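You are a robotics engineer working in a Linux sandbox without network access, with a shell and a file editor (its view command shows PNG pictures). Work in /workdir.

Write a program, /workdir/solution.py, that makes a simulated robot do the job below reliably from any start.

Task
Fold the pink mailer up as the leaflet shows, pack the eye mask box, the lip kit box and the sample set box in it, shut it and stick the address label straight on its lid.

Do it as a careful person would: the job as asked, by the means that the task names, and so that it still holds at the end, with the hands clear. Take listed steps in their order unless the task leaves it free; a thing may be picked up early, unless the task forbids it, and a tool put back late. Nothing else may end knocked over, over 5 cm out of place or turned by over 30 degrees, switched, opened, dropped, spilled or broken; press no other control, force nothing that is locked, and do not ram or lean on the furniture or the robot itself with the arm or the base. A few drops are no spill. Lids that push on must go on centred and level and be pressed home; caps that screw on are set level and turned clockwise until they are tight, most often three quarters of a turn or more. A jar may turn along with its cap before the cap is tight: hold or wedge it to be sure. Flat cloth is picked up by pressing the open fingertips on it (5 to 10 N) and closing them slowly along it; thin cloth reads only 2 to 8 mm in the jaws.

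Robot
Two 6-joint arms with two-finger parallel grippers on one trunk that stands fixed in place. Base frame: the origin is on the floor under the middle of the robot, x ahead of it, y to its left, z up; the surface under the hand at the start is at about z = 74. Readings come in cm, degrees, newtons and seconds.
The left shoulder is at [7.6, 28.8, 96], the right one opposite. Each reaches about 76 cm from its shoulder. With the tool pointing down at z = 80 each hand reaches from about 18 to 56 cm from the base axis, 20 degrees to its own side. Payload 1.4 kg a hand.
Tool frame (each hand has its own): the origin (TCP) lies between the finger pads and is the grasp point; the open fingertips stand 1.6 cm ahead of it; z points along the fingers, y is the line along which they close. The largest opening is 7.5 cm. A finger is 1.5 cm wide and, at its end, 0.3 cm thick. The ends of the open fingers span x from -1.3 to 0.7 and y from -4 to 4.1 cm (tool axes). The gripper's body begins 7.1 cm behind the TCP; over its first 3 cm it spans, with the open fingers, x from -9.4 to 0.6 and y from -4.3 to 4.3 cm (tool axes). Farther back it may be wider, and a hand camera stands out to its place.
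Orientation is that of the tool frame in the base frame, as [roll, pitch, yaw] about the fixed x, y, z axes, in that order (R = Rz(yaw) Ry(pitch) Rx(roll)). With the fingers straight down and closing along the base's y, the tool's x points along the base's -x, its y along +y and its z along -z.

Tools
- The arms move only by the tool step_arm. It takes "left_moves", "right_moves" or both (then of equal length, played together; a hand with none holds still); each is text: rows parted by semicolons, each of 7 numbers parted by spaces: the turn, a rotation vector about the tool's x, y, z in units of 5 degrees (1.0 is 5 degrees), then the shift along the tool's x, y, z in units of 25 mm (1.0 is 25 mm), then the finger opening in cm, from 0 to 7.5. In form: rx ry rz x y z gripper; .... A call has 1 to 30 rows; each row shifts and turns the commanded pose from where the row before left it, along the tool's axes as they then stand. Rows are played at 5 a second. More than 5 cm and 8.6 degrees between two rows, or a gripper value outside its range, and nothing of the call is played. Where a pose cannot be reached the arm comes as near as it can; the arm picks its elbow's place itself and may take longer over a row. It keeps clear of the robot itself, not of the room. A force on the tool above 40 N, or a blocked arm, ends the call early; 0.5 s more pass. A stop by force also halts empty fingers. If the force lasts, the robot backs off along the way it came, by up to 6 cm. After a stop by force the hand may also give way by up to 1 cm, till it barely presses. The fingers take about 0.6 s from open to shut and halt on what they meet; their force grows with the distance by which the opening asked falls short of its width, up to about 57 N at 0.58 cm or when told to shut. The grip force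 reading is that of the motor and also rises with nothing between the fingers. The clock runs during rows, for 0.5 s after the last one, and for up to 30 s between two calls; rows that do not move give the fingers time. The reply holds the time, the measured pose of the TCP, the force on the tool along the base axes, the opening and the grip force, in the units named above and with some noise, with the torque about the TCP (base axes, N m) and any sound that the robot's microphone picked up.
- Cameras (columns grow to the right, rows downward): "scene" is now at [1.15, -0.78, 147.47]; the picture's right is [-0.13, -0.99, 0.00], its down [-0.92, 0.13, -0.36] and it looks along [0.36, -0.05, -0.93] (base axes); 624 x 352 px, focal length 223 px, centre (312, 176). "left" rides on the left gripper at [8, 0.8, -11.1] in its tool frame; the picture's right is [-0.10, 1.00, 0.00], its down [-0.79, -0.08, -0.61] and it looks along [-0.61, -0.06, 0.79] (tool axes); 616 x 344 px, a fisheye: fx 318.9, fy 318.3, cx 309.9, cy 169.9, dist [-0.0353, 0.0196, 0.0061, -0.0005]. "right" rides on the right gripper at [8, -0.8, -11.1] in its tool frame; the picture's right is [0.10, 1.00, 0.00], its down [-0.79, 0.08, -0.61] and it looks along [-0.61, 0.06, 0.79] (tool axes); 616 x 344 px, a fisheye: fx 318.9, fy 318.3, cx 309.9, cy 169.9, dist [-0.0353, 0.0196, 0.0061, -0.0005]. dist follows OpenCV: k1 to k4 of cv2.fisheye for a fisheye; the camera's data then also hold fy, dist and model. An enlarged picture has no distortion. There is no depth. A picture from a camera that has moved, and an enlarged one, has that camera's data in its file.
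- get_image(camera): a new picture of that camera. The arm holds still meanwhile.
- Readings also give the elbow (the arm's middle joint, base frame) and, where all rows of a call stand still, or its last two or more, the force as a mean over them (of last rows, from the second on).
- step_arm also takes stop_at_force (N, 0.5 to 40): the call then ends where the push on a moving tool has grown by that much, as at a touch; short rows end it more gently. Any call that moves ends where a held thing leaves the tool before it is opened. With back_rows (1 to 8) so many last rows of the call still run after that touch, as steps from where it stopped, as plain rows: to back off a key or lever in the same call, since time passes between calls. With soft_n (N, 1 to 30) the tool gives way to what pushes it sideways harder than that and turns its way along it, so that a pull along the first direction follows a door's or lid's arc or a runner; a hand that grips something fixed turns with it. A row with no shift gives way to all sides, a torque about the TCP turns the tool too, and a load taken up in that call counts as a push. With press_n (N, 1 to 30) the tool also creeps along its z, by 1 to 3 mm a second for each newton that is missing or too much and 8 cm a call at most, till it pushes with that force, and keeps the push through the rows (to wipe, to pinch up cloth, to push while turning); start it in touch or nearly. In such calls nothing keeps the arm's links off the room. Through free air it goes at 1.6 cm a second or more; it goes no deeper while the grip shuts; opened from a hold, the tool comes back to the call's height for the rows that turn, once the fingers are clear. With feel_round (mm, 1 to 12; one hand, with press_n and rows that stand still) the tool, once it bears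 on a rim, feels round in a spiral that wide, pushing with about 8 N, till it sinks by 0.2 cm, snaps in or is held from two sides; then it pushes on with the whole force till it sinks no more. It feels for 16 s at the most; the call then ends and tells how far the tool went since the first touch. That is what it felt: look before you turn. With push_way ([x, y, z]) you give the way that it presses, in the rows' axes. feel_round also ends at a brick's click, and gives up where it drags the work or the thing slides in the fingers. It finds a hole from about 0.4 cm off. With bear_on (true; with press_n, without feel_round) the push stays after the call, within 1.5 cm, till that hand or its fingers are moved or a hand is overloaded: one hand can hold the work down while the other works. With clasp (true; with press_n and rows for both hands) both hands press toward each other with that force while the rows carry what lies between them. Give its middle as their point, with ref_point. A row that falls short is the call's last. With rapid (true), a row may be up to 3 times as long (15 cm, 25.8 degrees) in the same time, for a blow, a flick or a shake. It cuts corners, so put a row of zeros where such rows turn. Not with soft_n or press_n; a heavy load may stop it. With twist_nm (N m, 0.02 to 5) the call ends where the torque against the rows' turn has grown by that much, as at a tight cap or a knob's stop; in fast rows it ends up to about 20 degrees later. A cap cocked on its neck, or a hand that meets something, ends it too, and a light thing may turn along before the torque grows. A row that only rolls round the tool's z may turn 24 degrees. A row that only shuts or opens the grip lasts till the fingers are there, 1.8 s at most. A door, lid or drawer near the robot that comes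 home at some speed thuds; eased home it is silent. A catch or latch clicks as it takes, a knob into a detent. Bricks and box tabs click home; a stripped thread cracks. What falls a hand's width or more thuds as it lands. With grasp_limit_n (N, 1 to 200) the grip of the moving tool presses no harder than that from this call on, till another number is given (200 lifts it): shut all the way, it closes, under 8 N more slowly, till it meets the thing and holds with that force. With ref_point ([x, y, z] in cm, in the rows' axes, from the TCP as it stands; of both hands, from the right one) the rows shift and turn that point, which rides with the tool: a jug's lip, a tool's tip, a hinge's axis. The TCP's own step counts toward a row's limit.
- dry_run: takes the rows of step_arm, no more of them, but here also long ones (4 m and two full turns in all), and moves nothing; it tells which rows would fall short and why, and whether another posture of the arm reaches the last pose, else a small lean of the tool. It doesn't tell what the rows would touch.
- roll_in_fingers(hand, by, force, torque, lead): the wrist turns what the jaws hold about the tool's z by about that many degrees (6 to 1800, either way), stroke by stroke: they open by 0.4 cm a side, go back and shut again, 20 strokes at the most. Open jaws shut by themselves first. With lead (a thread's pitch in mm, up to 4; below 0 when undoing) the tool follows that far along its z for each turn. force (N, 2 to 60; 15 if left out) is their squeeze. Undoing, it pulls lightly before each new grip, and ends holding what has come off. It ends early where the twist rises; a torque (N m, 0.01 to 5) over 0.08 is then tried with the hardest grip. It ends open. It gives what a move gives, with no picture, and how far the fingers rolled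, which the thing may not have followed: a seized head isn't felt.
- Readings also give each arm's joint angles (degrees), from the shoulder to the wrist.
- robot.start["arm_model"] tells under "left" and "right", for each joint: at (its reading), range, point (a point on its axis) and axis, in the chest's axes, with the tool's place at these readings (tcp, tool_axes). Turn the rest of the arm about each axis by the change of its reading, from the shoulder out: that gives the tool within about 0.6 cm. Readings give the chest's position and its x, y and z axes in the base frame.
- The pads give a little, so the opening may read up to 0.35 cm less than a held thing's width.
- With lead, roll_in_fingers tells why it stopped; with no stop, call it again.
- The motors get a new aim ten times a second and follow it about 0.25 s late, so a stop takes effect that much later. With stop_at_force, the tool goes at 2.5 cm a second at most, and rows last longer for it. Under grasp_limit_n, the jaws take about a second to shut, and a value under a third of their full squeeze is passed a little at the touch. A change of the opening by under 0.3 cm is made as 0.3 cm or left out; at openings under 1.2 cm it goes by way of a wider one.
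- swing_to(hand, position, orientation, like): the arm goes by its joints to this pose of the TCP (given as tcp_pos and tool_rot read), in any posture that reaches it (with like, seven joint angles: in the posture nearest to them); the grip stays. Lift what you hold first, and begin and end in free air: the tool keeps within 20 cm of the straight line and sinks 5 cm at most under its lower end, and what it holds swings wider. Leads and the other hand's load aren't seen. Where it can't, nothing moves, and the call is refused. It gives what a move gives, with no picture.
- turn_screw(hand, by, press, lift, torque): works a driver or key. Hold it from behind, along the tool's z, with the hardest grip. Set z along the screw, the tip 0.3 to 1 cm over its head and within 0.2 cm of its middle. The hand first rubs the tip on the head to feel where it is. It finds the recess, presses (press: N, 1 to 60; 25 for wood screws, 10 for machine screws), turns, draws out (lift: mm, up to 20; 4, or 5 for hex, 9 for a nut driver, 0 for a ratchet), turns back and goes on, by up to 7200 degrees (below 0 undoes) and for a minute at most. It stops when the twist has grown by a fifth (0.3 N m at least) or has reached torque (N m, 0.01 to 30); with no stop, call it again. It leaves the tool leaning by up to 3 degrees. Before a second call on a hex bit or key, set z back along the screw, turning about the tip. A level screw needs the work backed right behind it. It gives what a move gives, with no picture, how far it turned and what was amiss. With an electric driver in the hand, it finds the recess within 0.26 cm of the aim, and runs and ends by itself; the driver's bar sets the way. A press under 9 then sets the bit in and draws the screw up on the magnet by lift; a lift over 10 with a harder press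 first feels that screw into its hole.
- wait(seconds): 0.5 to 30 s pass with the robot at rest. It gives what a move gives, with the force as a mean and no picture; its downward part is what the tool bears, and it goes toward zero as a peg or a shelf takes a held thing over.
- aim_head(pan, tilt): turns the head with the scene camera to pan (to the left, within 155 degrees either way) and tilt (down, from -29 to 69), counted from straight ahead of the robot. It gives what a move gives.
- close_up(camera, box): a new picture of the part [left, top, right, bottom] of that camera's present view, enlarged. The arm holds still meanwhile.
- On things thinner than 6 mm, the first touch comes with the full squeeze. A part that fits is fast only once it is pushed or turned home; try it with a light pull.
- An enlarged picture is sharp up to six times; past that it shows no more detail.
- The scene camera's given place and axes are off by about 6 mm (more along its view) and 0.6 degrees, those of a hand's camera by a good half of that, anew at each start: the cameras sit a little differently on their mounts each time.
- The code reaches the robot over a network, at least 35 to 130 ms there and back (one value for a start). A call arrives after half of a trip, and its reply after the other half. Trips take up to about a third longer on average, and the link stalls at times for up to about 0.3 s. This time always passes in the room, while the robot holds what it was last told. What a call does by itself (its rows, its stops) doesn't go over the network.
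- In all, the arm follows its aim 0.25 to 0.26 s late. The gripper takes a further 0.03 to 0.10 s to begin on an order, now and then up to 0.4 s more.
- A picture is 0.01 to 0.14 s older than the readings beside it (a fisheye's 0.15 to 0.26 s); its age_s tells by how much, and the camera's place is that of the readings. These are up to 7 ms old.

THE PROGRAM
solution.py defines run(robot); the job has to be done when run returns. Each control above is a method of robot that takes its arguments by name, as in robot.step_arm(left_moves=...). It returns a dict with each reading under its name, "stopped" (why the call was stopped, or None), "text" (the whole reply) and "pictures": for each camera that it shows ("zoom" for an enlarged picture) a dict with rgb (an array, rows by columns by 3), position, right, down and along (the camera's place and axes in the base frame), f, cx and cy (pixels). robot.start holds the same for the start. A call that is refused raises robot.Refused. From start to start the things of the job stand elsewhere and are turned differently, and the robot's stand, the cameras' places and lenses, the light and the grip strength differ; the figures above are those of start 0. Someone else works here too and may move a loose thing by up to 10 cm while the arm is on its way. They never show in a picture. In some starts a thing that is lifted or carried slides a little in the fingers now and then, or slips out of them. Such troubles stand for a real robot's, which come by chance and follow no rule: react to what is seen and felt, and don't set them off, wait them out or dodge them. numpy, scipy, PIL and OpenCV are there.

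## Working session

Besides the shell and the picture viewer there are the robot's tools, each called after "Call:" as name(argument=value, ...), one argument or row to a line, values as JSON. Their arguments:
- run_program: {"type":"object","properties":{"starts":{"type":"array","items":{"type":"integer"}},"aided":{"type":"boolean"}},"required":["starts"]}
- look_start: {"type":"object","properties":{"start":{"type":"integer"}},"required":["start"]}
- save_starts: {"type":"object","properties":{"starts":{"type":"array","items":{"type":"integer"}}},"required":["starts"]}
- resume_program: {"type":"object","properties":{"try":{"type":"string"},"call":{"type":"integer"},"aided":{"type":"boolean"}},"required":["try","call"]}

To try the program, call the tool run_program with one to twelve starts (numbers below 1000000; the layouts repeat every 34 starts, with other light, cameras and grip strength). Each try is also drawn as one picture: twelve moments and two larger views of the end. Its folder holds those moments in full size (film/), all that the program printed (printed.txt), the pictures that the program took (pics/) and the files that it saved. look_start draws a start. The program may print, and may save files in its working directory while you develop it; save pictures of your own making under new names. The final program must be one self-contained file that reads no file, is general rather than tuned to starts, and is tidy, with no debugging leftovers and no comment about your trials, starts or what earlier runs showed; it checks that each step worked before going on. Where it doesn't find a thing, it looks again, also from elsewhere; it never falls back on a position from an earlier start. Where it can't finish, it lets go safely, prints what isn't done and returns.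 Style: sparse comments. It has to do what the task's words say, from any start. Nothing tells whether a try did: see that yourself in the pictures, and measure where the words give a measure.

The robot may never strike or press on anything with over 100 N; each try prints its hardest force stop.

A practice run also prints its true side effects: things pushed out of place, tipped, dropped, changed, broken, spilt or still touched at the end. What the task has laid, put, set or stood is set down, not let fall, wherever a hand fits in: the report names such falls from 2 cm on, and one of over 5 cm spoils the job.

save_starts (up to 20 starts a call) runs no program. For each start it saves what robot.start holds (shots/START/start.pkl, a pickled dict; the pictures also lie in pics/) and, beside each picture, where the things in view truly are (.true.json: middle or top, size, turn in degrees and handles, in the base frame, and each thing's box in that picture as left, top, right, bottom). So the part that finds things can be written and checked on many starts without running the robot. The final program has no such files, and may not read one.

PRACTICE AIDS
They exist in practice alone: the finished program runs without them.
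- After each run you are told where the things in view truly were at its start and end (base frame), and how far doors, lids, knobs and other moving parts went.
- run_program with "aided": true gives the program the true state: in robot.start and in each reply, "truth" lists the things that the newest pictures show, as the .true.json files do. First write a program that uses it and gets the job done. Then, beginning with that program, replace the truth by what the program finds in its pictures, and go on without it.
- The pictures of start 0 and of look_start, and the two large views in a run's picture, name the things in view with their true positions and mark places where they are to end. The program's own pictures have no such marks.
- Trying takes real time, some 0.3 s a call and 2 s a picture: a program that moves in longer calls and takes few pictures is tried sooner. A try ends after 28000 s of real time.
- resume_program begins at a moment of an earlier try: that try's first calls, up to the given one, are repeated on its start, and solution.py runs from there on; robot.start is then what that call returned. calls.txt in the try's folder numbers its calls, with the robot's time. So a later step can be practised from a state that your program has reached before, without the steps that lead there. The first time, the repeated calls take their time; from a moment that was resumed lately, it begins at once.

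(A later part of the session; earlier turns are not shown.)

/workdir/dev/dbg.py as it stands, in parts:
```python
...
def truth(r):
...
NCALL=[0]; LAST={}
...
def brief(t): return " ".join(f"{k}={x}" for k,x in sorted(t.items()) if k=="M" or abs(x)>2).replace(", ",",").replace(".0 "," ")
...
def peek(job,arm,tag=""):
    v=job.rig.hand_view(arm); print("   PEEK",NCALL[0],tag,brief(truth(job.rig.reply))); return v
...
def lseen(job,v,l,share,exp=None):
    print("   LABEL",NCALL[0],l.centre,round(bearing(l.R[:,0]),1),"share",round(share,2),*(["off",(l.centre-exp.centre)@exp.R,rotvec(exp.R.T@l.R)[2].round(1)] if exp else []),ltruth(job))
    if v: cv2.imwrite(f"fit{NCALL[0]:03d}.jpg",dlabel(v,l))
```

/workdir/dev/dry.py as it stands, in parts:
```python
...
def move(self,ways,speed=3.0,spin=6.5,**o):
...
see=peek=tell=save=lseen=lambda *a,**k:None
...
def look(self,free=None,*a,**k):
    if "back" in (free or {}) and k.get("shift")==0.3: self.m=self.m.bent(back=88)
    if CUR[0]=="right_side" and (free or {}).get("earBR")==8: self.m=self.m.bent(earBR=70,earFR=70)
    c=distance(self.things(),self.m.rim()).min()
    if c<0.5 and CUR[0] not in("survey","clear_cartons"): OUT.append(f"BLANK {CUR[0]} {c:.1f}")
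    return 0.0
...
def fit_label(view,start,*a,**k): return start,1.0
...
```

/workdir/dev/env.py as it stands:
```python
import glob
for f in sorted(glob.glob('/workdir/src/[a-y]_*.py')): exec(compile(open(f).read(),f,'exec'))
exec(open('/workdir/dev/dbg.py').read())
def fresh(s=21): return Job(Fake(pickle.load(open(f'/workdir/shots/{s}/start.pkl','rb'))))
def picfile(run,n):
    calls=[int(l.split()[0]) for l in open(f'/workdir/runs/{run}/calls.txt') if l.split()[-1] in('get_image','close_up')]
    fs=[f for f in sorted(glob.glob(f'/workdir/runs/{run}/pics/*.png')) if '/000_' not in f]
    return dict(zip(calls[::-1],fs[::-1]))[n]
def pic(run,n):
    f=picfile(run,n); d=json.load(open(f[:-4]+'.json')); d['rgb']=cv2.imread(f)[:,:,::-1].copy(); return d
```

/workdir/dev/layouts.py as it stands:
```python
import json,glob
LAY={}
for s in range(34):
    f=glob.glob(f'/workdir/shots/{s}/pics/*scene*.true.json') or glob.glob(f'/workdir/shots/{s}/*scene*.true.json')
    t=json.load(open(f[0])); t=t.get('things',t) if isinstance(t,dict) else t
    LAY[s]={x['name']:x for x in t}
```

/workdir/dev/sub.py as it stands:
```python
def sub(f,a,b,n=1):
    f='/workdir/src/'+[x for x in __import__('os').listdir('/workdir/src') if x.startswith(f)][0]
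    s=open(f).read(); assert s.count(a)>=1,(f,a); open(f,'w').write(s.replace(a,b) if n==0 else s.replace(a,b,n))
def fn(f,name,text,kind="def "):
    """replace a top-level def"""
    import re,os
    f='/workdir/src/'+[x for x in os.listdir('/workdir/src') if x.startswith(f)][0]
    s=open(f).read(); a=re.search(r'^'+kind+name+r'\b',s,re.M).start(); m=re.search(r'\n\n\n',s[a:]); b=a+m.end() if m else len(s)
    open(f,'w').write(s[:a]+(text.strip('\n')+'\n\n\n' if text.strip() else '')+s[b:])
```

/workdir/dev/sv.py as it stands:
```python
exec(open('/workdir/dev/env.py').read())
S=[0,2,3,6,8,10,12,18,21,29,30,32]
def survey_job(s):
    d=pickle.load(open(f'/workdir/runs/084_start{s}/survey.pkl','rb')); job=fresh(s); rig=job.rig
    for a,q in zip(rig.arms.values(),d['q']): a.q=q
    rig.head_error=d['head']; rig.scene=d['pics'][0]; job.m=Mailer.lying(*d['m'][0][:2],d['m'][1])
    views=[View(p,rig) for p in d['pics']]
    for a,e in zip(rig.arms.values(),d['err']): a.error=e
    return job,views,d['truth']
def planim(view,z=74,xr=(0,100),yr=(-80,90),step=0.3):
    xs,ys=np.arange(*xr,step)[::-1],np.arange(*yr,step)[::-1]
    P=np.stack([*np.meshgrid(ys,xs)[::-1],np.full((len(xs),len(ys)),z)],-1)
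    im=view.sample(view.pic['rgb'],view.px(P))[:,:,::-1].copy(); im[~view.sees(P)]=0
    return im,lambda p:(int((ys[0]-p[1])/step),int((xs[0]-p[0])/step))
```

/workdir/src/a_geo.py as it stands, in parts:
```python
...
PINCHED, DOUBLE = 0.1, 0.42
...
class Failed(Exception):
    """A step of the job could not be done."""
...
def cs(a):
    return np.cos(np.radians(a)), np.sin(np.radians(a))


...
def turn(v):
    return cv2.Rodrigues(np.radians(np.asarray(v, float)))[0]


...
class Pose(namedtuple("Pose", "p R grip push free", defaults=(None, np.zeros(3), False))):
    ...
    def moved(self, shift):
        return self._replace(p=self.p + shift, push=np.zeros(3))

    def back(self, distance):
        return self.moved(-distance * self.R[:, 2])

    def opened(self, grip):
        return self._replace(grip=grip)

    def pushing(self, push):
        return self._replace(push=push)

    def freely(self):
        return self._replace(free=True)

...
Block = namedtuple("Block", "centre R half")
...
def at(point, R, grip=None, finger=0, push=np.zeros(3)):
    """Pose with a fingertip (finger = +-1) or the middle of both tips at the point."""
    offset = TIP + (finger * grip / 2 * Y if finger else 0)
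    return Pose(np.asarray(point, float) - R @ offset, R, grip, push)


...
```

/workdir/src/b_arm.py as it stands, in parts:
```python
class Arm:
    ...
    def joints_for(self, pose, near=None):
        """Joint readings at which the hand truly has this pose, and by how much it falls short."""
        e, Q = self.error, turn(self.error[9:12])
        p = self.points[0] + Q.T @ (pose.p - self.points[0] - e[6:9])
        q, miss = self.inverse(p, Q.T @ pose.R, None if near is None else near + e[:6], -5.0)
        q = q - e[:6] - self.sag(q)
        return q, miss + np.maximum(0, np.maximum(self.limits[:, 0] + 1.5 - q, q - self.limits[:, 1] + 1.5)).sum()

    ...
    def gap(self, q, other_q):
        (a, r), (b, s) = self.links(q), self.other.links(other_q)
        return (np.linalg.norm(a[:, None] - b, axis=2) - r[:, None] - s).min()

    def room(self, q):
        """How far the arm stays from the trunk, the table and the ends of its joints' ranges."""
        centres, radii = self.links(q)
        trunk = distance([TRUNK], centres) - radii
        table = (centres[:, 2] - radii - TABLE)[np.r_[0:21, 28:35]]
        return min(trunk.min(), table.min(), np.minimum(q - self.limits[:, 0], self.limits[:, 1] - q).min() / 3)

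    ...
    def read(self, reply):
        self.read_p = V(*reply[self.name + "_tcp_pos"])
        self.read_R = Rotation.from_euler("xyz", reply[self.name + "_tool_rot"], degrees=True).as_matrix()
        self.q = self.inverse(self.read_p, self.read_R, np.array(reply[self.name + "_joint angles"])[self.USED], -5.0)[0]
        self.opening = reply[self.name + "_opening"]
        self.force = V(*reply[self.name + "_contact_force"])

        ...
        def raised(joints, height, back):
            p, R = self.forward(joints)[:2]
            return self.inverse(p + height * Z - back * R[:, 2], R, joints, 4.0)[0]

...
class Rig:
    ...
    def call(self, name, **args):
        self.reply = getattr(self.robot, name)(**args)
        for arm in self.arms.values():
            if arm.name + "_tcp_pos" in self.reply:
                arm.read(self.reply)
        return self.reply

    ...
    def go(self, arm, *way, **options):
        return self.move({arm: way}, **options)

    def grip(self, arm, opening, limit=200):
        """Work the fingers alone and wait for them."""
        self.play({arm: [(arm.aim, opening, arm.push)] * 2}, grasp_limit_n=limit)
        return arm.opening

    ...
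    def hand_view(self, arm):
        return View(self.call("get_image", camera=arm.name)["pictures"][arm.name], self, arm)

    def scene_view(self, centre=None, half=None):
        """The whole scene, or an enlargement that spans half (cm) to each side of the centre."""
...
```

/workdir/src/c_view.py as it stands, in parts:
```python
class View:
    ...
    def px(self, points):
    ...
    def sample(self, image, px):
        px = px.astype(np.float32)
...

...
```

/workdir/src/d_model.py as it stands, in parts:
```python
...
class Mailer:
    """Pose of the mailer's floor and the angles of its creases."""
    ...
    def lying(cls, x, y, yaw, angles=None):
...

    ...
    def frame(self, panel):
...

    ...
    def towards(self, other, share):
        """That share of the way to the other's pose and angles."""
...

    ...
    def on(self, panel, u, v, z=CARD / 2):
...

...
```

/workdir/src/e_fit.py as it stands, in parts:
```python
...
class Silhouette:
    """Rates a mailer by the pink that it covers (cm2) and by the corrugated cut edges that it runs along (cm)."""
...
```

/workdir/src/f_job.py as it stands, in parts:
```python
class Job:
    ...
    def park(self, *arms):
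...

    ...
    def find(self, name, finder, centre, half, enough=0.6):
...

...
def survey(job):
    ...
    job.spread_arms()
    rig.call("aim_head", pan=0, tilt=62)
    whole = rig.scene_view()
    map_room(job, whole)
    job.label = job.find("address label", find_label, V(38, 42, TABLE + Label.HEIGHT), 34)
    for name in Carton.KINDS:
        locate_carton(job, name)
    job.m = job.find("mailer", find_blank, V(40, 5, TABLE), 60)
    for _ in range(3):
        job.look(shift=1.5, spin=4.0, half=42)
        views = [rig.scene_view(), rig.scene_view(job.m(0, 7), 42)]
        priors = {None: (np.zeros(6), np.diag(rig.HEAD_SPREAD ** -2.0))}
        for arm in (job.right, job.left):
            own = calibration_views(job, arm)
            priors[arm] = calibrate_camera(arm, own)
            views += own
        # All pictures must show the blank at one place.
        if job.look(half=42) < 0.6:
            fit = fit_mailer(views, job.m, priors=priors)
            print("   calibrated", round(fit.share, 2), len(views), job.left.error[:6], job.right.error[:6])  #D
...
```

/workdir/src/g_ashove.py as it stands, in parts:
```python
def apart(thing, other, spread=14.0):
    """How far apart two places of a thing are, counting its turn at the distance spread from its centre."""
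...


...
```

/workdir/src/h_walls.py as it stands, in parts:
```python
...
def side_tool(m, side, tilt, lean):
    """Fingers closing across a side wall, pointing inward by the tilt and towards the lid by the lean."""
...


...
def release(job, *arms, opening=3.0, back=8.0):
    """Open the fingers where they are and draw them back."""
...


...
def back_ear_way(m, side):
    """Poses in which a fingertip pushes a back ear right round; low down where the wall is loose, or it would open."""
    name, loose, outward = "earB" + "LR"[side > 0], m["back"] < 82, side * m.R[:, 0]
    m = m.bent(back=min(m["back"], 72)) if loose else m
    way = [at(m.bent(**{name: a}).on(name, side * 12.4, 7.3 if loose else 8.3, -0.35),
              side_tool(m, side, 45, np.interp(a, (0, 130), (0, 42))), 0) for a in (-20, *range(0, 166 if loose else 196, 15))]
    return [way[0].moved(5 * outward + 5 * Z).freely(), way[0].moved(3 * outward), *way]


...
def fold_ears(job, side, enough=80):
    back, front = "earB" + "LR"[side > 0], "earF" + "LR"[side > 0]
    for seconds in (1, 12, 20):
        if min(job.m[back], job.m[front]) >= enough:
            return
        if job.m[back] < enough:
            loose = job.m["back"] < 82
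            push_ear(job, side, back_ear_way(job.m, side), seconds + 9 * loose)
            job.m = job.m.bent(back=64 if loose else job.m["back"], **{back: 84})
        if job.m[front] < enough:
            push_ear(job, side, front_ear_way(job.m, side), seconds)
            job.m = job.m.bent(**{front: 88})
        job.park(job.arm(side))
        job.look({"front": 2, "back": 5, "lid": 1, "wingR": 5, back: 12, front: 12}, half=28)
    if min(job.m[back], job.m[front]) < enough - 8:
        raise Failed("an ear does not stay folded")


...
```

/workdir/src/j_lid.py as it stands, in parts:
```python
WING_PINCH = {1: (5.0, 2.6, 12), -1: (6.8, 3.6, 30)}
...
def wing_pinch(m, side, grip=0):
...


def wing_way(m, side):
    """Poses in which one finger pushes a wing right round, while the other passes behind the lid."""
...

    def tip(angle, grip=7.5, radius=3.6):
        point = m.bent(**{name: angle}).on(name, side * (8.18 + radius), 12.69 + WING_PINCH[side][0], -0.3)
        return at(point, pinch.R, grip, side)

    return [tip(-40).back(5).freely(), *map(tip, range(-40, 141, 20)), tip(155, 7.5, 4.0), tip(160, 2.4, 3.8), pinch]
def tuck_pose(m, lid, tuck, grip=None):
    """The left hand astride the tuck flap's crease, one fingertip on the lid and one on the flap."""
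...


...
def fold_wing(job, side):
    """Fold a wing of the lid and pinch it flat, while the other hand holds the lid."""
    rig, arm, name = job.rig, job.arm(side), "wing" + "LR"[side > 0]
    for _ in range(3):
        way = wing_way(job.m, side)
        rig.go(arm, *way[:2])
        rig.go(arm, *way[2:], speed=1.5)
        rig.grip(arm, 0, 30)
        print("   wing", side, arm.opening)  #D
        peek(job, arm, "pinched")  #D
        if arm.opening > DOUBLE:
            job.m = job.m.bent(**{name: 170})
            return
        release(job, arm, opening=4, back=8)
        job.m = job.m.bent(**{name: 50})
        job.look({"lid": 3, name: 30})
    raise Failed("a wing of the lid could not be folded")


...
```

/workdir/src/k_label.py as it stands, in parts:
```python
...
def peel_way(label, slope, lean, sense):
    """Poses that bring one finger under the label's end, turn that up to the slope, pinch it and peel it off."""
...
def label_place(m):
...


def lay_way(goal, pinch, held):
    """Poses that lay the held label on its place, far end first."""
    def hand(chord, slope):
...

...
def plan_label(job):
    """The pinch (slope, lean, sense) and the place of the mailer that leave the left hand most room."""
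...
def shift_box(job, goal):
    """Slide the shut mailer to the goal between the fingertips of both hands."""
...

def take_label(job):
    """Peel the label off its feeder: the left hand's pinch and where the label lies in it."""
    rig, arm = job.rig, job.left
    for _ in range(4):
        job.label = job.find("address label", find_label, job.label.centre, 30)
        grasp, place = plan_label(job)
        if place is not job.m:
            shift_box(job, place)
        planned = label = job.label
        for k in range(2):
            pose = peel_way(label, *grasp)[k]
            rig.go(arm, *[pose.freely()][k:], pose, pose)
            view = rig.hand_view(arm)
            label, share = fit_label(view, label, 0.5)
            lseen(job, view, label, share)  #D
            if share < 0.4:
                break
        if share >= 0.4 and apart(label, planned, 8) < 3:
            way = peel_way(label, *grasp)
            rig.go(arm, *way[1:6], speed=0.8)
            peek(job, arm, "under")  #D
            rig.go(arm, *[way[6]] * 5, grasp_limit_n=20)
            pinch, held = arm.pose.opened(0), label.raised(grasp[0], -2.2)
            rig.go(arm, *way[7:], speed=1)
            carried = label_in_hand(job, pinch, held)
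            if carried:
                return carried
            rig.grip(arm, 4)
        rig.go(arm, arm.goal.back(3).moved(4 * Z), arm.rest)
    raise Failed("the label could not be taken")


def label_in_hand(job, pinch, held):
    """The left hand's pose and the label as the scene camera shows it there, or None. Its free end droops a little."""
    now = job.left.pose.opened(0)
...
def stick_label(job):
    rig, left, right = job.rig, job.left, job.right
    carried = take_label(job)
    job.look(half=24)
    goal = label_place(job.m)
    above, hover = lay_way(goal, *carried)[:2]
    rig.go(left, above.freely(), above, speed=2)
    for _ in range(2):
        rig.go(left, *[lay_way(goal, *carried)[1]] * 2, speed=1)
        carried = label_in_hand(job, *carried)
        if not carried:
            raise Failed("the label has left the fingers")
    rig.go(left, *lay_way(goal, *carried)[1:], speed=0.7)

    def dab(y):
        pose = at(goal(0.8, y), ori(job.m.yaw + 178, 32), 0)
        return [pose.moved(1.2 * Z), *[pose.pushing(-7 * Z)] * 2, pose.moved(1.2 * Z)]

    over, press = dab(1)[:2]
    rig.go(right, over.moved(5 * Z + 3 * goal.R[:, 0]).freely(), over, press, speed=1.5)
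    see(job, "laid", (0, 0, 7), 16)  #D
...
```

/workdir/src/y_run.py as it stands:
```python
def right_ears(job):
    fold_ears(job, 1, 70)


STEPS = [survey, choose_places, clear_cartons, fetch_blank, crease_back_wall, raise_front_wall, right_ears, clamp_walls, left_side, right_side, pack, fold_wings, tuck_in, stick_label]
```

View /workdir/m1.png

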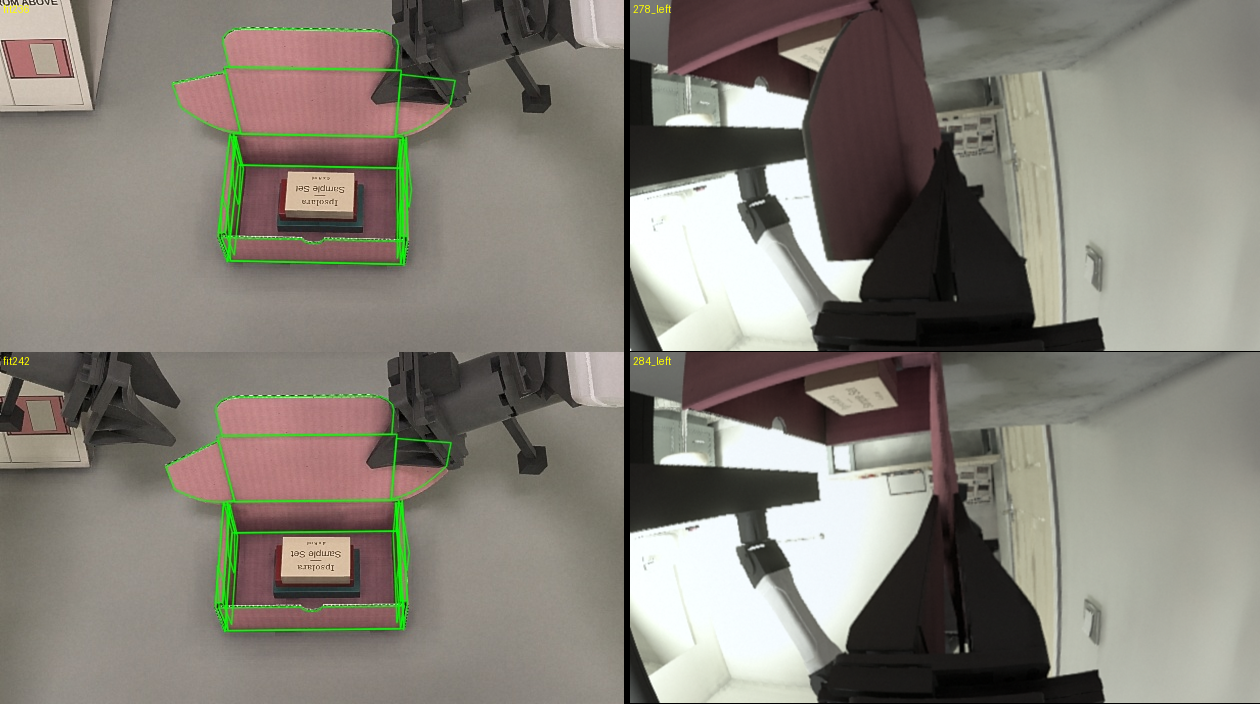

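```bash
cd /workdir && cat dev/sub.py
python - <<'E'
exec(open('dev/sub.py').read())
sub('h_','''    m = m.bent(back=min(m["back"], 72)) if loose else m
    way = [at(m.bent(**{name: a}).on(name, side * 12.4, 7.3 if loose else 8.3, -0.35),
''','''    m = m.bent(back=63) if loose else m
    way = [at(m.bent(**{name: a}).on(name, side * 12.4, 7.5 if loose else 8.3, -0.35),
''')
sub('h_','job.m = job.m.bent(back=64 if loose else job.m["back"], **{back: 84})','job.m = job.m.bent(back=61 if loose else job.m["back"], **{back: 82})')
fn('h_','clamp_walls','''def pull_back_wall(job):
    """Pinch the back right ear from above and pull its wall upright; it falls back less far than before."""
    rig, arm, m = job.rig, job.right, job.m

    def ear(wall, grip, angle=90):
        return at(m.bent(back=wall, earBR=angle).on("earBR", 12.18, 9.1), side_tool(m, 1, 0, 35 + 0.4 * (wall - 90)), grip)

    wide = ear(m["back"], 5, m["earBR"])
    rig.go(arm, wide.back(8).freely(), wide)
    rig.go(arm, ear(m["back"], 2), *[ear(m["back"], 0)] * 4, grasp_limit_n=200)
    print("   back ear", arm.opening)  #D
    if arm.opening > PINCHED:
        rig.go(arm, *[ear(wall, 0) for wall in (*np.linspace(m["back"], 94, 5), 94)])
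        see(job, "pulled", (4, 0, 3), 20)  #D
        rig.go(arm, *[ear(84, 0)] * 2)
        job.m = m.bent(back=76)
    release(job, arm, back=7)
    job.look(dict(front=2, back=5, earBR=8, earFR=6))


def clamp_ears(job):
    """Pinch both right ears lightly, drag the back one down till its wall is upright and grip; False if it is not."""
    rig, arm, m = job.rig, job.right, job.m

    def both(drag, grip, outward=0.0):
        return at(m(8.9 + outward, 1.2 - 0.3 * drag, 2.5 - drag), side_tool(m, 1, 0, 36), grip)

    wide = both(0, 6, 2.5 * max(cs(m["earBR"])[0], 0))
    rig.go(arm, wide.back(9).freely(), wide)
    rig.go(arm, both(0, 3.5), both(0, 1.5), *[both(0, 0)] * 5, grasp_limit_n=4)
    print("   both ears", arm.opening)  #D
    drag = 0.5
    while job.m["back"] < 85.5 and drag < 2.6:
        drag += np.clip((88 - job.m["back"]) / 16, 0.25, 0.6)
        rig.go(arm, *[both(drag, 0)] * 2, speed=0.5)
        job.look(dict(back=5, lid=0.5), shift=0.3, spin=1)
    rig.go(arm, *[arm.goal] * 5, grasp_limit_n=200)
    print("   clamped", arm.opening, drag)  #D
    return arm.opening > PINCHED and job.m["back"] > 81


def clamp_walls(job):
    """With the left hand on the front wall, get both walls upright in one pinch of the right hand."""
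    for _ in range(4):
        fold_ears(job, 1, 66)
        if job.m["back"] < 72:
            pull_back_wall(job)
        if job.m["back"] > 69:
            if clamp_ears(job):
                release(job, job.left, opening=2)
                job.park(job.left)
                job.m = job.m.bent(front=89, earBR=88, earFR=88)
                job.look(dict(front=2, back=4, lid=1))
                return
            release(job, job.right, back=9)
            job.m = job.m.bent(back=min(job.m["back"], 75))
            job.look(dict(front=2, back=6, earBR=8, earFR=6))
    raise Failed("the back wall could not be set upright")
''')
open('src/y_run.py','w').write('''STEPS = [survey, choose_places, clear_cartons, fetch_blank, crease_back_wall, raise_front_wall, clamp_walls, left_side, right_side, pack, fold_wings, tuck_in, stick_label]
''')
sub('j_','''    def tip(angle, grip=7.5, radius=3.6):
        point = m.bent(**{name: angle}).on(name, side * (8.18 + radius), 12.69 + WING_PINCH[side][0], -0.3)
        return at(point, pinch.R, grip, side)
''','''    def tip(angle, grip=7.5, radius=3.8):
        bent = m.bent(**{name: angle})
        push = np.interp(angle, (-20, 20, 120, 155), (0, 2, 2, 0)) * bent.frame(name)[:, 2]
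        return at(bent.on(name, side * (8.18 + radius), 12.69 + WING_PINCH[side][0], -0.3), pinch.R, grip, side, push)
''')
sub('j_','''    for _ in range(3):
        way = wing_way(job.m, side)
        rig.go(arm, *way[:2])
''','''    rig.go(arm.other, arm.other.goal.pushing(-6 * Z))
    for _ in range(3):
        way = wing_way(job.m, side)
        rig.go(arm, *way[:2])
''')
sub('j_','''        job.m = job.m.bent(**{name: 50})
        job.look({"lid": 3, name: 30})''','''        job.m = job.m.bent(**{name: 40})
        job.look({"lid": 3, name: 20})''')
fn('j_','tuck_in','''def lower_lid(job):
    """Fold the tuck flap with the left hand and lower the lid by its wing till the flap is behind the front wall."""
    rig, left, right = job.rig, job.left, job.right
    job.look(dict(lid=5, tuck=2 + job.m["tuck"] / 8, wingL=8), half=24)
    lid = job.m["lid"] + 2
    m, (along, behind, _) = job.m.bent(lid=lid), job.m.R.T
    astride, hold = tuck_pose(m, lid, 118), right.goal.pushing(-behind - 2 * Z)

    def tip(angle, force=2.4, grip=7.5):
        bent = m.bent(tuck=angle)
        return at(bent.on("tuck", -3, 23.64 + np.interp(angle, (50, 114), (4.8, 4.0)), -0.1),
                  turn(along * np.interp(angle, (0, 90), (-25, 0))) @ astride.R, grip, -1, force * bent.frame("tuck")[:, 2])

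    def lowered(angle):
        hinge = m.on("lid", 0, 12.19)
        return hold.carried(Block(hinge, np.eye(3), None), Block(hinge, turn(along * (angle - lid)), None))

    rig.go(left, tip(-30, 0).back(5).freely(), tip(-30, 0))
    rig.go(left, tip(-10, 0), *map(tip, range(0, 46, 15)), speed=1)
    rig.move({left: [*map(tip, range(60, 106, 15)), tip(114, 2.4, astride.grip + 0.6)], right: [hold]}, speed=1)
    rig.go(left, astride.pushing(1.5 * behind), speed=1)
    peek(job, left, "astride")  #D
    rig.move({left: [tuck_pose(m, angle, 118).pushing(1.5 * behind) for angle in (56, 61, 66, 68)],
              right: [lowered(angle) for angle in (57, 63, 69, 73)]}, speed=0.5, spin=3, together=True)
    peek(job, left, "low")  #D
    job.m = m.bent(lid=69, tuck=100)
    rig.go(left, left.goal.back(3), left.goal.back(6), left.rest, speed=1.5)
    peek(job, right, "in")  #D
    job.look(dict(lid=4), half=24)
    if shows_front_rim(job):
        return True
    rig.go(right, *[lowered(angle) for angle in (66, 59, lid)], speed=1, spin=4)
    job.m = job.m.bent(lid=lid - 2, tuck=64)
    return False


def shows_front_rim(job):
    """Whether the cut top edge of the front wall is in sight, so that the tuck flap does not lie over it."""
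    m = job.m
    view = job.rig.scene_view(m(0, -3, 6), 20)
    rim = np.array([[m(u, v - 5.9, 6.37) for u in np.r_[-6:-1.9:0.25, 2:6.1:0.25]] for v in np.linspace(-0.6, 0.6, 9)])
    share = view.sample(Silhouette(view, m).dashes, view.px(rim)).mean(1).max()
    print("   rim", NCALL[0], round(share, 2), brief(truth(job.rig.reply)))  #D
    return share > 0.3


def lid_press(m, angle):
    return at(m.bent(lid=angle).on("lid", -2.5, 20.7, 0), side_tool(m, -1, 18, 22), 0)


def tuck_in(job):
    """Lower the lid with its wings and tuck flap inside the walls, and press it shut."""
    rig, left, right, first = job.rig, job.left, job.right, job.m
    m = Mailer.lying(42, 5, -78, first.angles)
    rig.go(right, *[wing_pinch(first.towards(m, t), 1).moved(0.8 * Z) for t in (0, 0.5, 1)],
           *[wing_pinch(m.bent(lid=a), 1) for a in (0, 10, 20, 30, 40, 52)], speed=1.5, spin=5)
    job.m = m.bent(lid=49)
    if not any(lower_lid(job) for _ in range(3)):
        raise Failed("the tuck flap did not go in")
    m = job.m
    rig.go(left, lid_press(m, 66).back(5).freely(), lid_press(m, 66), lid_press(m, 72).pushing(-1.5 * Z), speed=1.5)
    rig.grip(right, 1.8)
    rig.go(right, right.goal.back(5), right.goal.back(10).moved(3 * Z).opened(7.5), speed=1.5)
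    peek(job, right, "free")  #D
    rig.go(left, *[lid_press(m, angle).pushing(-3 * Z) for angle in (78, 84, 90)], lid_press(m, 90).pushing(-9 * Z), speed=0.7)
    peek(job, right, "pressed")  #D
    rig.call("wait", seconds=5)
    rig.go(left, lid_press(m, 90).moved(2 * Z), lid_press(m, 90).moved(7 * Z), left.rest)
    job.m = m.bent(lid=90, tuck=92, wingL=95, wingR=95)
    job.look(dict(lid=3), right, shift=2, spin=6, half=24)
    job.park(right)
    if job.m["lid"] < 84 or not shows_front_rim(job):
        raise Failed("the lid did not stay shut")
''')
fn('k_','take_label','''def take_label(job):
    """Peel the label off its feeder and bring it over the lid: the left hand's pinch and where the label lies in it."""
    rig, arm = job.rig, job.left
    for _ in range(4):
        job.label = job.find("address label", find_label, job.label.centre, 30, 0.72)
        grasp, place = plan_label(job)
        if place is not job.m:
            shift_box(job, place)
        planned = label = job.label
        for k in range(2):
            pose = peel_way(label, *grasp)[k]
            rig.go(arm, *[pose.freely()][k:], pose, pose)
            view = rig.hand_view(arm)
            label, share = fit_label(view, label, 0.5)
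            lseen(job, view, label, share)  #D
            if share < 0.4:
                break
        if share >= 0.4 and apart(label, planned, 8) < 3:
            way = peel_way(label, *grasp)
            rig.go(arm, *way[1:6], speed=0.8)
            peek(job, arm, "under")  #D
            rig.go(arm, *[way[6]] * 5, grasp_limit_n=20)
            carried = arm.pose.opened(0), label.raised(grasp[0], -2.2)
            rig.go(arm, *way[7:], speed=1)
            peek(job, arm, "peeled")  #D
            job.look(half=24)
            above, hover = lay_way(label_place(job.m), *carried)[:2]
            rig.go(arm, above.freely(), above, hover, hover, speed=2)
            carried = label_in_hand(job, *carried)
            if carried:
                return carried
        rig.go(arm, arm.goal.back(3).moved(4 * Z), arm.rest.opened(arm.grip))
    raise Failed("the label could not be taken")
''')
sub('k_','''    job.look(half=24)
    goal = label_place(job.m)
    above, hover = lay_way(goal, *carried)[:2]
    rig.go(left, above.freely(), above, speed=2)
    for _ in range(2):
        rig.go(left, *[lay_way(goal, *carried)[1]] * 2, speed=1)
        carried = label_in_hand(job, *carried)
        if not carried:
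            raise Failed("the label has left the fingers")
''','''    goal = label_place(job.m)
    rig.go(left, *[lay_way(goal, *carried)[1]] * 2, speed=1)
    carried = label_in_hand(job, *carried) or carried
''')
E
cat dev/dry.py | head -80; cat dev/mk.sh
```

```text
def sub(f,a,b,n=1):
    f='/workdir/src/'+[x for x in __import__('os').listdir('/workdir/src') if x.startswith(f)][0]
    s=open(f).read(); assert s.count(a)>=1,(f,a); open(f,'w').write(s.replace(a,b) if n==0 else s.replace(a,b,n))
def fn(f,name,text,kind="def "):
    """replace a top-level def"""
    import re,os
    f='/workdir/src/'+[x for x in os.listdir('/workdir/src') if x.startswith(f)][0]
    s=open(f).read(); a=re.search(r'^'+kind+name+r'\b',s,re.M).start(); m=re.search(r'\n\n\n',s[a:]); b=a+m.end() if m else len(s)
    open(f,'w').write(s[:a]+(text.strip('\n')+'\n\n\n' if text.strip() else '')+s[b:])
# offline kinematic dry run: python dev/dry.py [starts...]   (env V=1 verbose, FIRST/LAST steps)
import sys,os,io,contextlib,builtins
exec(open('/workdir/dev/sv.py').read()); exec(open('/workdir/dev/layouts.py').read())
OUT=[]; CUR=[""]; JOB=[None]; ROWS=[0]
def _c(self,name,**a):
    NCALL[0]+=1
    for arm in self.arms.values():
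        arm.q=arm.aim.copy(); arm.read_p,arm.read_R=arm.forward(arm.q)[:2]
        arm.opening=arm.grip if arm.grip>0.05 else WIDTH[0]
    ROWS[0]+=max([a.get(k,"").count(";")+1 for k in("left_moves","right_moves")])*0.2+0.6+a.get("seconds",0)
    self.clicks+=1; self.reply=dict(stopped=None,text="",time_s=0,right_gripper_force=0,left_gripper_force=0); return self.reply
Rig.call=_c; WIDTH=[0.66]
_move=Rig.move
def move(self,ways,speed=3.0,spin=6.5,**o):
    job=JOB[0]; cn={a:a.counts(w,speed,spin) for a,w in ways.items()}
    if o.get("together"): cn=dict.fromkeys(ways,np.max(list(cn.values()),0))
    pl={a:a.plan(ways[a],cn[a],self.obstacles()) if a in ways else [(a.aim,a.grip,0)] for a in (self.left,self.right)}
    st=[f for f in traceback.extract_stack() if '/src/' in f.filename and f.name not in('go','park')][-1]; where=f"{st.name}:{st.lineno}"
    l,r=pl[self.left],pl[self.right]
    g=min(self.left.gap(l[min(i,len(l)-1)][0],r[min(i,len(r)-1)][0]) for i in range(max(len(l),len(r))))
    if g<1: OUT.append(f"GAP {where} {g:.1f}")
    for a,w in ways.items():
        P=pl[a]; rm=[a.room(p[0]) for p in P]
        if min(rm)<0.6:
            q=P[int(np.argmin(rm))][0]; mg=np.minimum(q-a.limits[:,0],a.limits[:,1]-q)
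            OUT.append(f"ROOM {where} {a.name[0]} {min(rm):.1f}"+(f" J{mg.argmin()+1}" if mg.min()/3<=min(rm)+.01 else ""))
        miss=max([a.joints_for(p,P[min(int(np.sum(cn[a][:i+1]))-1,len(P)-1)][0])[1] for i,p in enumerate(w) if not p.free],default=0)
        if miss>0.3: OUT.append(f"MISS {where} {a.name[0]} {miss:.1f}")
        sets=[("wall",job.wall),("leaflet",job.leaflet),("feeder",job.label.blocks[:1] if job.label else [])]
        if "carton" not in where: sets.append(("cartons",[c.block for c in job.cartons.values()]))
        for n,b in sets:
            c=min(a.clearance(p[0],b,p[1]) for p in P)
            if c<0.7: OUT.append(f"HIT {where} {a.name[0]} {n} {c:.1f}")
        if w[0].free and job.m:
            n=len(a.travel(a.aim,a.grip,w[0] if w[0].grip is not None else w[0].opened(a.grip),self.obstacles())); c=min(a.clearance(p[0],job.m.blocks(),p[1]) for p in P[:n])
            if c<0.3: OUT.append(f"HIT {where} {a.name[0]} mailer {c:.1f}")
    return _move(self,ways,speed,spin,**o)
Rig.move=move
see=peek=tell=save=lseen=lambda *a,**k:None
Rig.hand_view=Rig.scene_view=lambda *a:None
def look(self,free=None,*a,**k):
    if "back" in (free or {}) and k.get("shift")==0.3: self.m=self.m.bent(back=88)
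    if CUR[0]=="right_side" and (free or {}).get("earBR")==8: self.m=self.m.bent(earBR=70,earFR=70)
    c=distance(self.things(),self.m.rim()).min()
    if c<0.5 and CUR[0] not in("survey","clear_cartons"): OUT.append(f"BLANK {CUR[0]} {c:.1f}")
    return 0.0
Job.look=look
def locate_carton(job,name):
    if getattr(job,"raked",None): job.cartons[name]=job.cartons[name]._replace(centre=job.cartons[name].centre+job.raked[0]); job.raked=None
_rake=rake_carton
def rake_carton(job,c): OUT.append(f"RAKE {c.name} {c.centre[:2]}"); _rake(job,c); job.raked=[-6.5*unit((c.centre-V(42,-32,0))*(1,1,0))]
_mc=move_carton; GOAL=[None]
def move_carton(job,name,goal,*r):
    WIDTH[0]=goal.size[1]; GOAL[0]=goal
    try: return _mc(job,name,goal,*r)
    finally: WIDTH[0]=0.66
def find_carton(view,name,base=TABLE,near=None,reach=0): return (GOAL[0] if reach==5 else JOB[0].cartons[name]),1.0
def fit_label(view,start,*a,**k): return start,1.0
def find_label(view): return JOB[0].label,1.0
def setup(s,rng=None):
    L=LAY[s%34]; job=JOB[0]=fresh(s%34); m=L['pink mailer']; lb=L['address label']
    v=survey_job(s)[1][0] if s in S else View(job.rig.scene,job.rig); t=find_table(v); c=t.centre+t.half
    if s not in S and not (55<c[1]-m['centre'][1]<70 and 19<c[1]-lb['centre'][1]<31): c[1]=(m['centre'][1]+62+lb['centre'][1]+25)/2; t=t._replace(centre=c-t.half)
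    lf=find_leaflet(v,t) if s in S else (Block(c+V(-15,-21.5,13.3),rz(-90)@rx(60),V(21,14.85,.3)),1)
    g=globals(); ft,fl=g['find_table'],g['find_leaflet']; g['find_table']=lambda v:t; g['find_leaflet']=lambda v,t:lf
    map_room(job,None); g['find_table'],g['find_leaflet']=ft,fl
    job.label=Label(V(*lb['centre']),rz(lb['yaw'])); job.m=Mailer.lying(*m['centre'][:2],m['yaw'])
    job.cartons={n:Carton(n,V(*L[n]['centre']),L[n]['yaw']) for n in Carton.KINDS}
    return job
def survey(job):
    job.spread_arms()
    for a in (job.right,job.left):
        n=len(calibration_views(job,a))
        if n<3: OUT.append(f"VIEWS {a.name} {n}")
STEPS[0]=survey
def dry(s):
    job=setup(s); OUT.clear(); ROWS[0]=0; buf=io.StringIO(); t0=time.time(); last=os.environ.get("LAST")
    with contextlib.redirect_stdout(buf):
        for step in STEPS:
            CUR[0]=step.__name__
#!/bin/bash
# usage: mk.sh [last step]            whole run up to that step
#        mk.sh last first RUNDIR      resume: starts at step 'first' from the checkpoint before it
cd /workdir; cat src/[a-y]_*.py dev/dbg.py > solution.py
python - "$@" <<'P'
import sys,re
a=sys.argv[1:]; src=open('solution.py').read(); exec(src)
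names=[s.__name__ for s in STEPS]; last=a[0] if a and a[0]!='-' else None
if len(a)>1:
    path=f"/workdir/runs/{a[2]}/{names[names.index(a[1])-1]}.pkl"; n=load(path,None)[1]; print("resume",a[2],"call",n)
    body=f"drive(robot,{a[1]!r},{last!r},{path!r})"
else: body=f"drive(robot,None,{last!r})"
open('solution.py','a').write(f"def run(robot):\n    {body}\n")
P
```

```bash
cd /workdir && sed -i 's/^def find_label(view): return JOB\[0\].label,1.0/&\ndef shows_front_rim(job): return True/' dev/dry.py && python dev/dry.py 4 7 1 3 2>&1 | cut -c1-400 | tail -30; dev/mk.sh
```

```text
== 4 sim 472s cpu 27s | places [-1. -1.] -16 | scooped 0 | plan wings [39.  2.] -91 2.4
     ROOM push_ear:219 r 0.5; ROOM push_ear:219 l 0.6; HIT pack:115 r mailer 0.1; HIT fold_wings:75 r mailer 0.1; FAILED tuck_in Failed('the right hand cannot reach [ 44. -12.  85.]') tuck_in:152 go:302 move:17
== 7 sim 465s cpu 27s | places [0. 0.] -4 | scooped 0 | plan wings [39.  2.] -91 2.4
     ROOM push_ear:219 l 0.6; HIT pack:115 r mailer 0.1; FAILED tuck_in Failed('the right hand cannot reach [ 44. -12.  85.]') tuck_in:152 go:302 move:17
== 1 sim 456s cpu 26s | places [0. 0.] -4 | scooped -15 | plan wings [39.  2.] -91 2.4
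     ROOM push_ear:219 l 0.6; HIT pack:115 r mailer 0.1; FAILED tuck_in Failed('the right hand cannot reach [ 44. -12.  85.]') tuck_in:152 go:302 move:17
== 3 sim 514s cpu 30s | places [ 0. -3.] -12 | shove right [ 45.74 -17.46  74.  ] [55.7  -8.06 74.  ] [39.79  2.32 74.  ] 147 | shove left [42.35 24.54 74.  ] [25.38  7.98 74.  ] [36.04 -9.84 74.  ] -178 | shove right [ 55.1  -10.94  74.  ] [45.43 12.15 74.  ] [32.67 -1.93 74.  ] -132 | shove right [ 40.93 -22.76  74.  ] [ 48.31 -16.3   74.  ] [34.26  0.19 74.  ] -118 | scooped 8 | plan wings [37.
     ROOM push_ear:219 l 0.6; HIT pack:115 r mailer 0.1; FAILED tuck_in Failed('the right hand cannot reach [ 44. -12.  85.]') tuck_in:152 go:302 move:17
```

```bash
cd /workdir && cat > dev/t.py <<'E'
exec(open('/workdir/dev/env.py').read())
job=fresh(4); L,R=job.left,job.right
A=dict(back=90,front=90)
def marg(arm,poses):
    q=None;w=99;jj=None
    for p in poses:
        q,miss=arm.joints_for(p,q); mg=np.minimum(q-arm.limits[:,0],arm.limits[:,1]-q)
        v=mg.min() if miss<0.1 else -miss
        if v<w: w,jj=v,mg.argmin()+1
    return w,jj,q
for x,y in((40,5),(42,5),(44,5),(42,9),(44,9),(46,9),(44,13)):
  for yaw in(-86,-78,-70,-62):
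    m=Mailer.lying(x,y,yaw,A); out=[]
    for a in(0,52,66,73):
        w,j,q=marg(R,[wing_pinch(m.bent(lid=b),1) for b in(0,a/2,a)][-1:] if a==0 else [wing_pinch(m.bent(lid=b),1) for b in np.linspace(0,a,5)]); out.append(f"{w:4.0f}J{j}/{R.room(q):4.1f}")
    w,j,ql=marg(L,[tuck_pose(m,a,118) for a in(52,68)]); 
    print(x,y,yaw,*out,"| L",f"{w:.0f}J{j} room {L.room(ql):.1f} gap {L.gap(ql,q):.1f}")
E
python dev/t.py
```

```text
40 5 -86   16J5/ 4.9   13J4/ 4.2   -5J4/-1.0   -9J4/-1.8 | L 35J3 room 8.7 gap 9.2
40 5 -78   11J5/ 3.7   11J5/ 4.8    9J4/ 3.1   -1J4/ 0.1 | L 38J3 room 8.4 gap 8.7
40 5 -70   10J5/ 3.3    8J5/ 2.8    8J5/ 2.7    8J5/ 2.7 | L 43J3 room 8.3 gap 8.8
40 5 -62  -24J4/-7.6  -24J4/-1.7  -24J4/-1.7  -24J4/-1.7 | L 49J3 room 7.7 gap 8.6
42 5 -86   15J5/ 5.0   15J5/ 4.7   -0J4/ 0.4   -7J4/-1.8 | L 38J3 room 10.4 gap 8.8
42 5 -78   11J5/ 3.6   11J5/ 4.8   11J5/ 4.7    5J4/ 1.7 | L 41J3 room 10.1 gap 8.7
42 5 -70    6J4/ 2.1    6J4/ 2.6    6J4/ 2.5    6J4/ 2.4 | L 46J3 room 9.9 gap 8.8
42 5 -62  -31J4/-11.9  -31J4/-1.7  -31J4/-1.7  -31J4/-1.7 | L 52J3 room 9.6 gap 8.3
44 5 -86   15J5/ 4.9   15J5/ 4.8    6J4/ 1.9   -3J4/-0.4 | L 41J3 room 12.1 gap 8.7
44 5 -78   11J5/ 3.5   11J5/ 4.9   11J5/ 4.9   10J4/ 3.2 | L 45J3 room 11.7 gap 8.7
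44 5 -70  -17J4/-1.8  -17J4/ 2.5  -17J4/ 2.2  -17J4/ 2.2 | L 49J3 room 11.6 gap 8.8
44 5 -62  -36J4/-15.1  -36J4/-1.7  -36J4/-1.7  -36J4/-1.7 | L 55J3 room 11.6 gap 7.9
42 9 -86   19J5/ 5.0   16J4/ 4.8    3J4/ 0.9   -5J4/-1.1 | L 31J3 room 10.4 gap 8.7
42 9 -78   13J5/ 4.4   13J5/ 4.9   12J4/ 4.1    5J4/ 1.7 | L 34J3 room 10.1 gap 8.7
42 9 -70   10J5/ 3.3   10J5/ 4.0   10J5/ 4.1   10J5/ 4.2 | L 38J3 room 9.9 gap 8.8
42 9 -62  -26J4/-10.5  -26J4/-0.2  -26J4/ 1.5  -26J4/ 1.3 | L 43J3 room 9.6 gap 8.8
44 9 -86   18J5/ 5.1   18J5/ 4.9    7J4/ 2.2   -1J4/ 0.2 | L 35J3 room 11.7 gap 8.7
44 9 -78   13J5/ 4.2   13J5/ 5.0   13J5/ 5.0    9J4/ 3.1 | L 38J3 room 11.7 gap 8.7
44 9 -70   -6J5/ 1.5   -6J5/ 3.7   -6J5/ 3.8   -6J5/ 3.8 | L 42J3 room 11.5 gap 8.7
44 9 -62  -31J4/-13.8  -31J4/-1.7  -31J4/-0.6  -31J4/ 1.1 | L 47J3 room 11.6 gap 8.8
46 9 -86   18J5/ 5.1   18J5/ 4.9   11J4/ 3.6    5J4/ 1.5 | L 39J3 room 12.2 gap 8.7
46 9 -78   12J5/ 4.1   12J5/ 5.0   12J5/ 5.0   12J5/ 4.5 | L 42J3 room 12.2 gap 8.7
46 9 -70  -26J4/-4.3  -26J4/ 3.4  -26J4/ 3.5  -26J4/ 3.5 | L 45J3 room 12.2 gap 8.7
46 9 -62  -35J4/-16.4  -35J4/-1.7  -35J4/-1.7  -35J4/-1.0 | L 50J3 room 12.2 gap 8.8
44 13 -86   22J5/ 5.1   21J4/ 4.9    9J4/ 3.1    4J4/ 1.2 | L 30J3 room 10.0 gap 8.7
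44 13 -78   15J5/ 5.1   15J5/ 5.0   15J5/ 5.0   11J4/ 3.7 | L 32J3 room 10.6 gap 8.7
44 13 -70   -1J5/ 3.6   -1J5/ 5.1   -1J5/ 5.2   -1J5/ 4.7 | L 35J3 room 11.5 gap 8.7
44 13 -62  -34J4/-11.8  -34J4/ 2.6  -34J4/ 2.5  -34J4/ 2.4 | L 39J3 room 11.6 gap 8.7
```

```bash
cd /workdir && python - <<'E'
exec(open('dev/sub.py').read())
sub('j_','Mailer.lying(42, 5, -78, first.angles)','Mailer.lying(42, 7, -76, first.angles)')
sub('j_','''    rig.go(right, right.goal.back(5), right.goal.back(10).moved(3 * Z).opened(7.5), speed=1.5)
''','''    rig.go(right, right.goal.back(4.5), at(m(16, 0, 9), side_tool(m, 1, 60, 10), 7.5).freely(), speed=1.5)
''')
E
python dev/dry.py 4 7 2>&1 | cut -c1-400 | tail -30; dev/mk.sh
```

```text
== 4 sim 545s cpu 33s | places [-1. -1.] -16 | scooped 0 | plan wings [39.  2.] -91 2.4 | plan 3.5 (50, -12, 1) [42.  7.] -76
     ROOM push_ear:219 r 0.5; ROOM push_ear:219 l 0.6; HIT pack:115 r mailer 0.1; HIT fold_wings:75 r mailer 0.1; GAP stick_label:142 0.4; GAP stick_label:145 0.6; GAP stick_label:146 0.8
== 7 sim 538s cpu 30s | places [0. 0.] -4 | scooped 0 | plan wings [39.  2.] -91 2.4 | plan 4.0 (40, 0, 1) [42.  7.] -76
     ROOM push_ear:219 l 0.6; HIT pack:115 r mailer 0.1
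```

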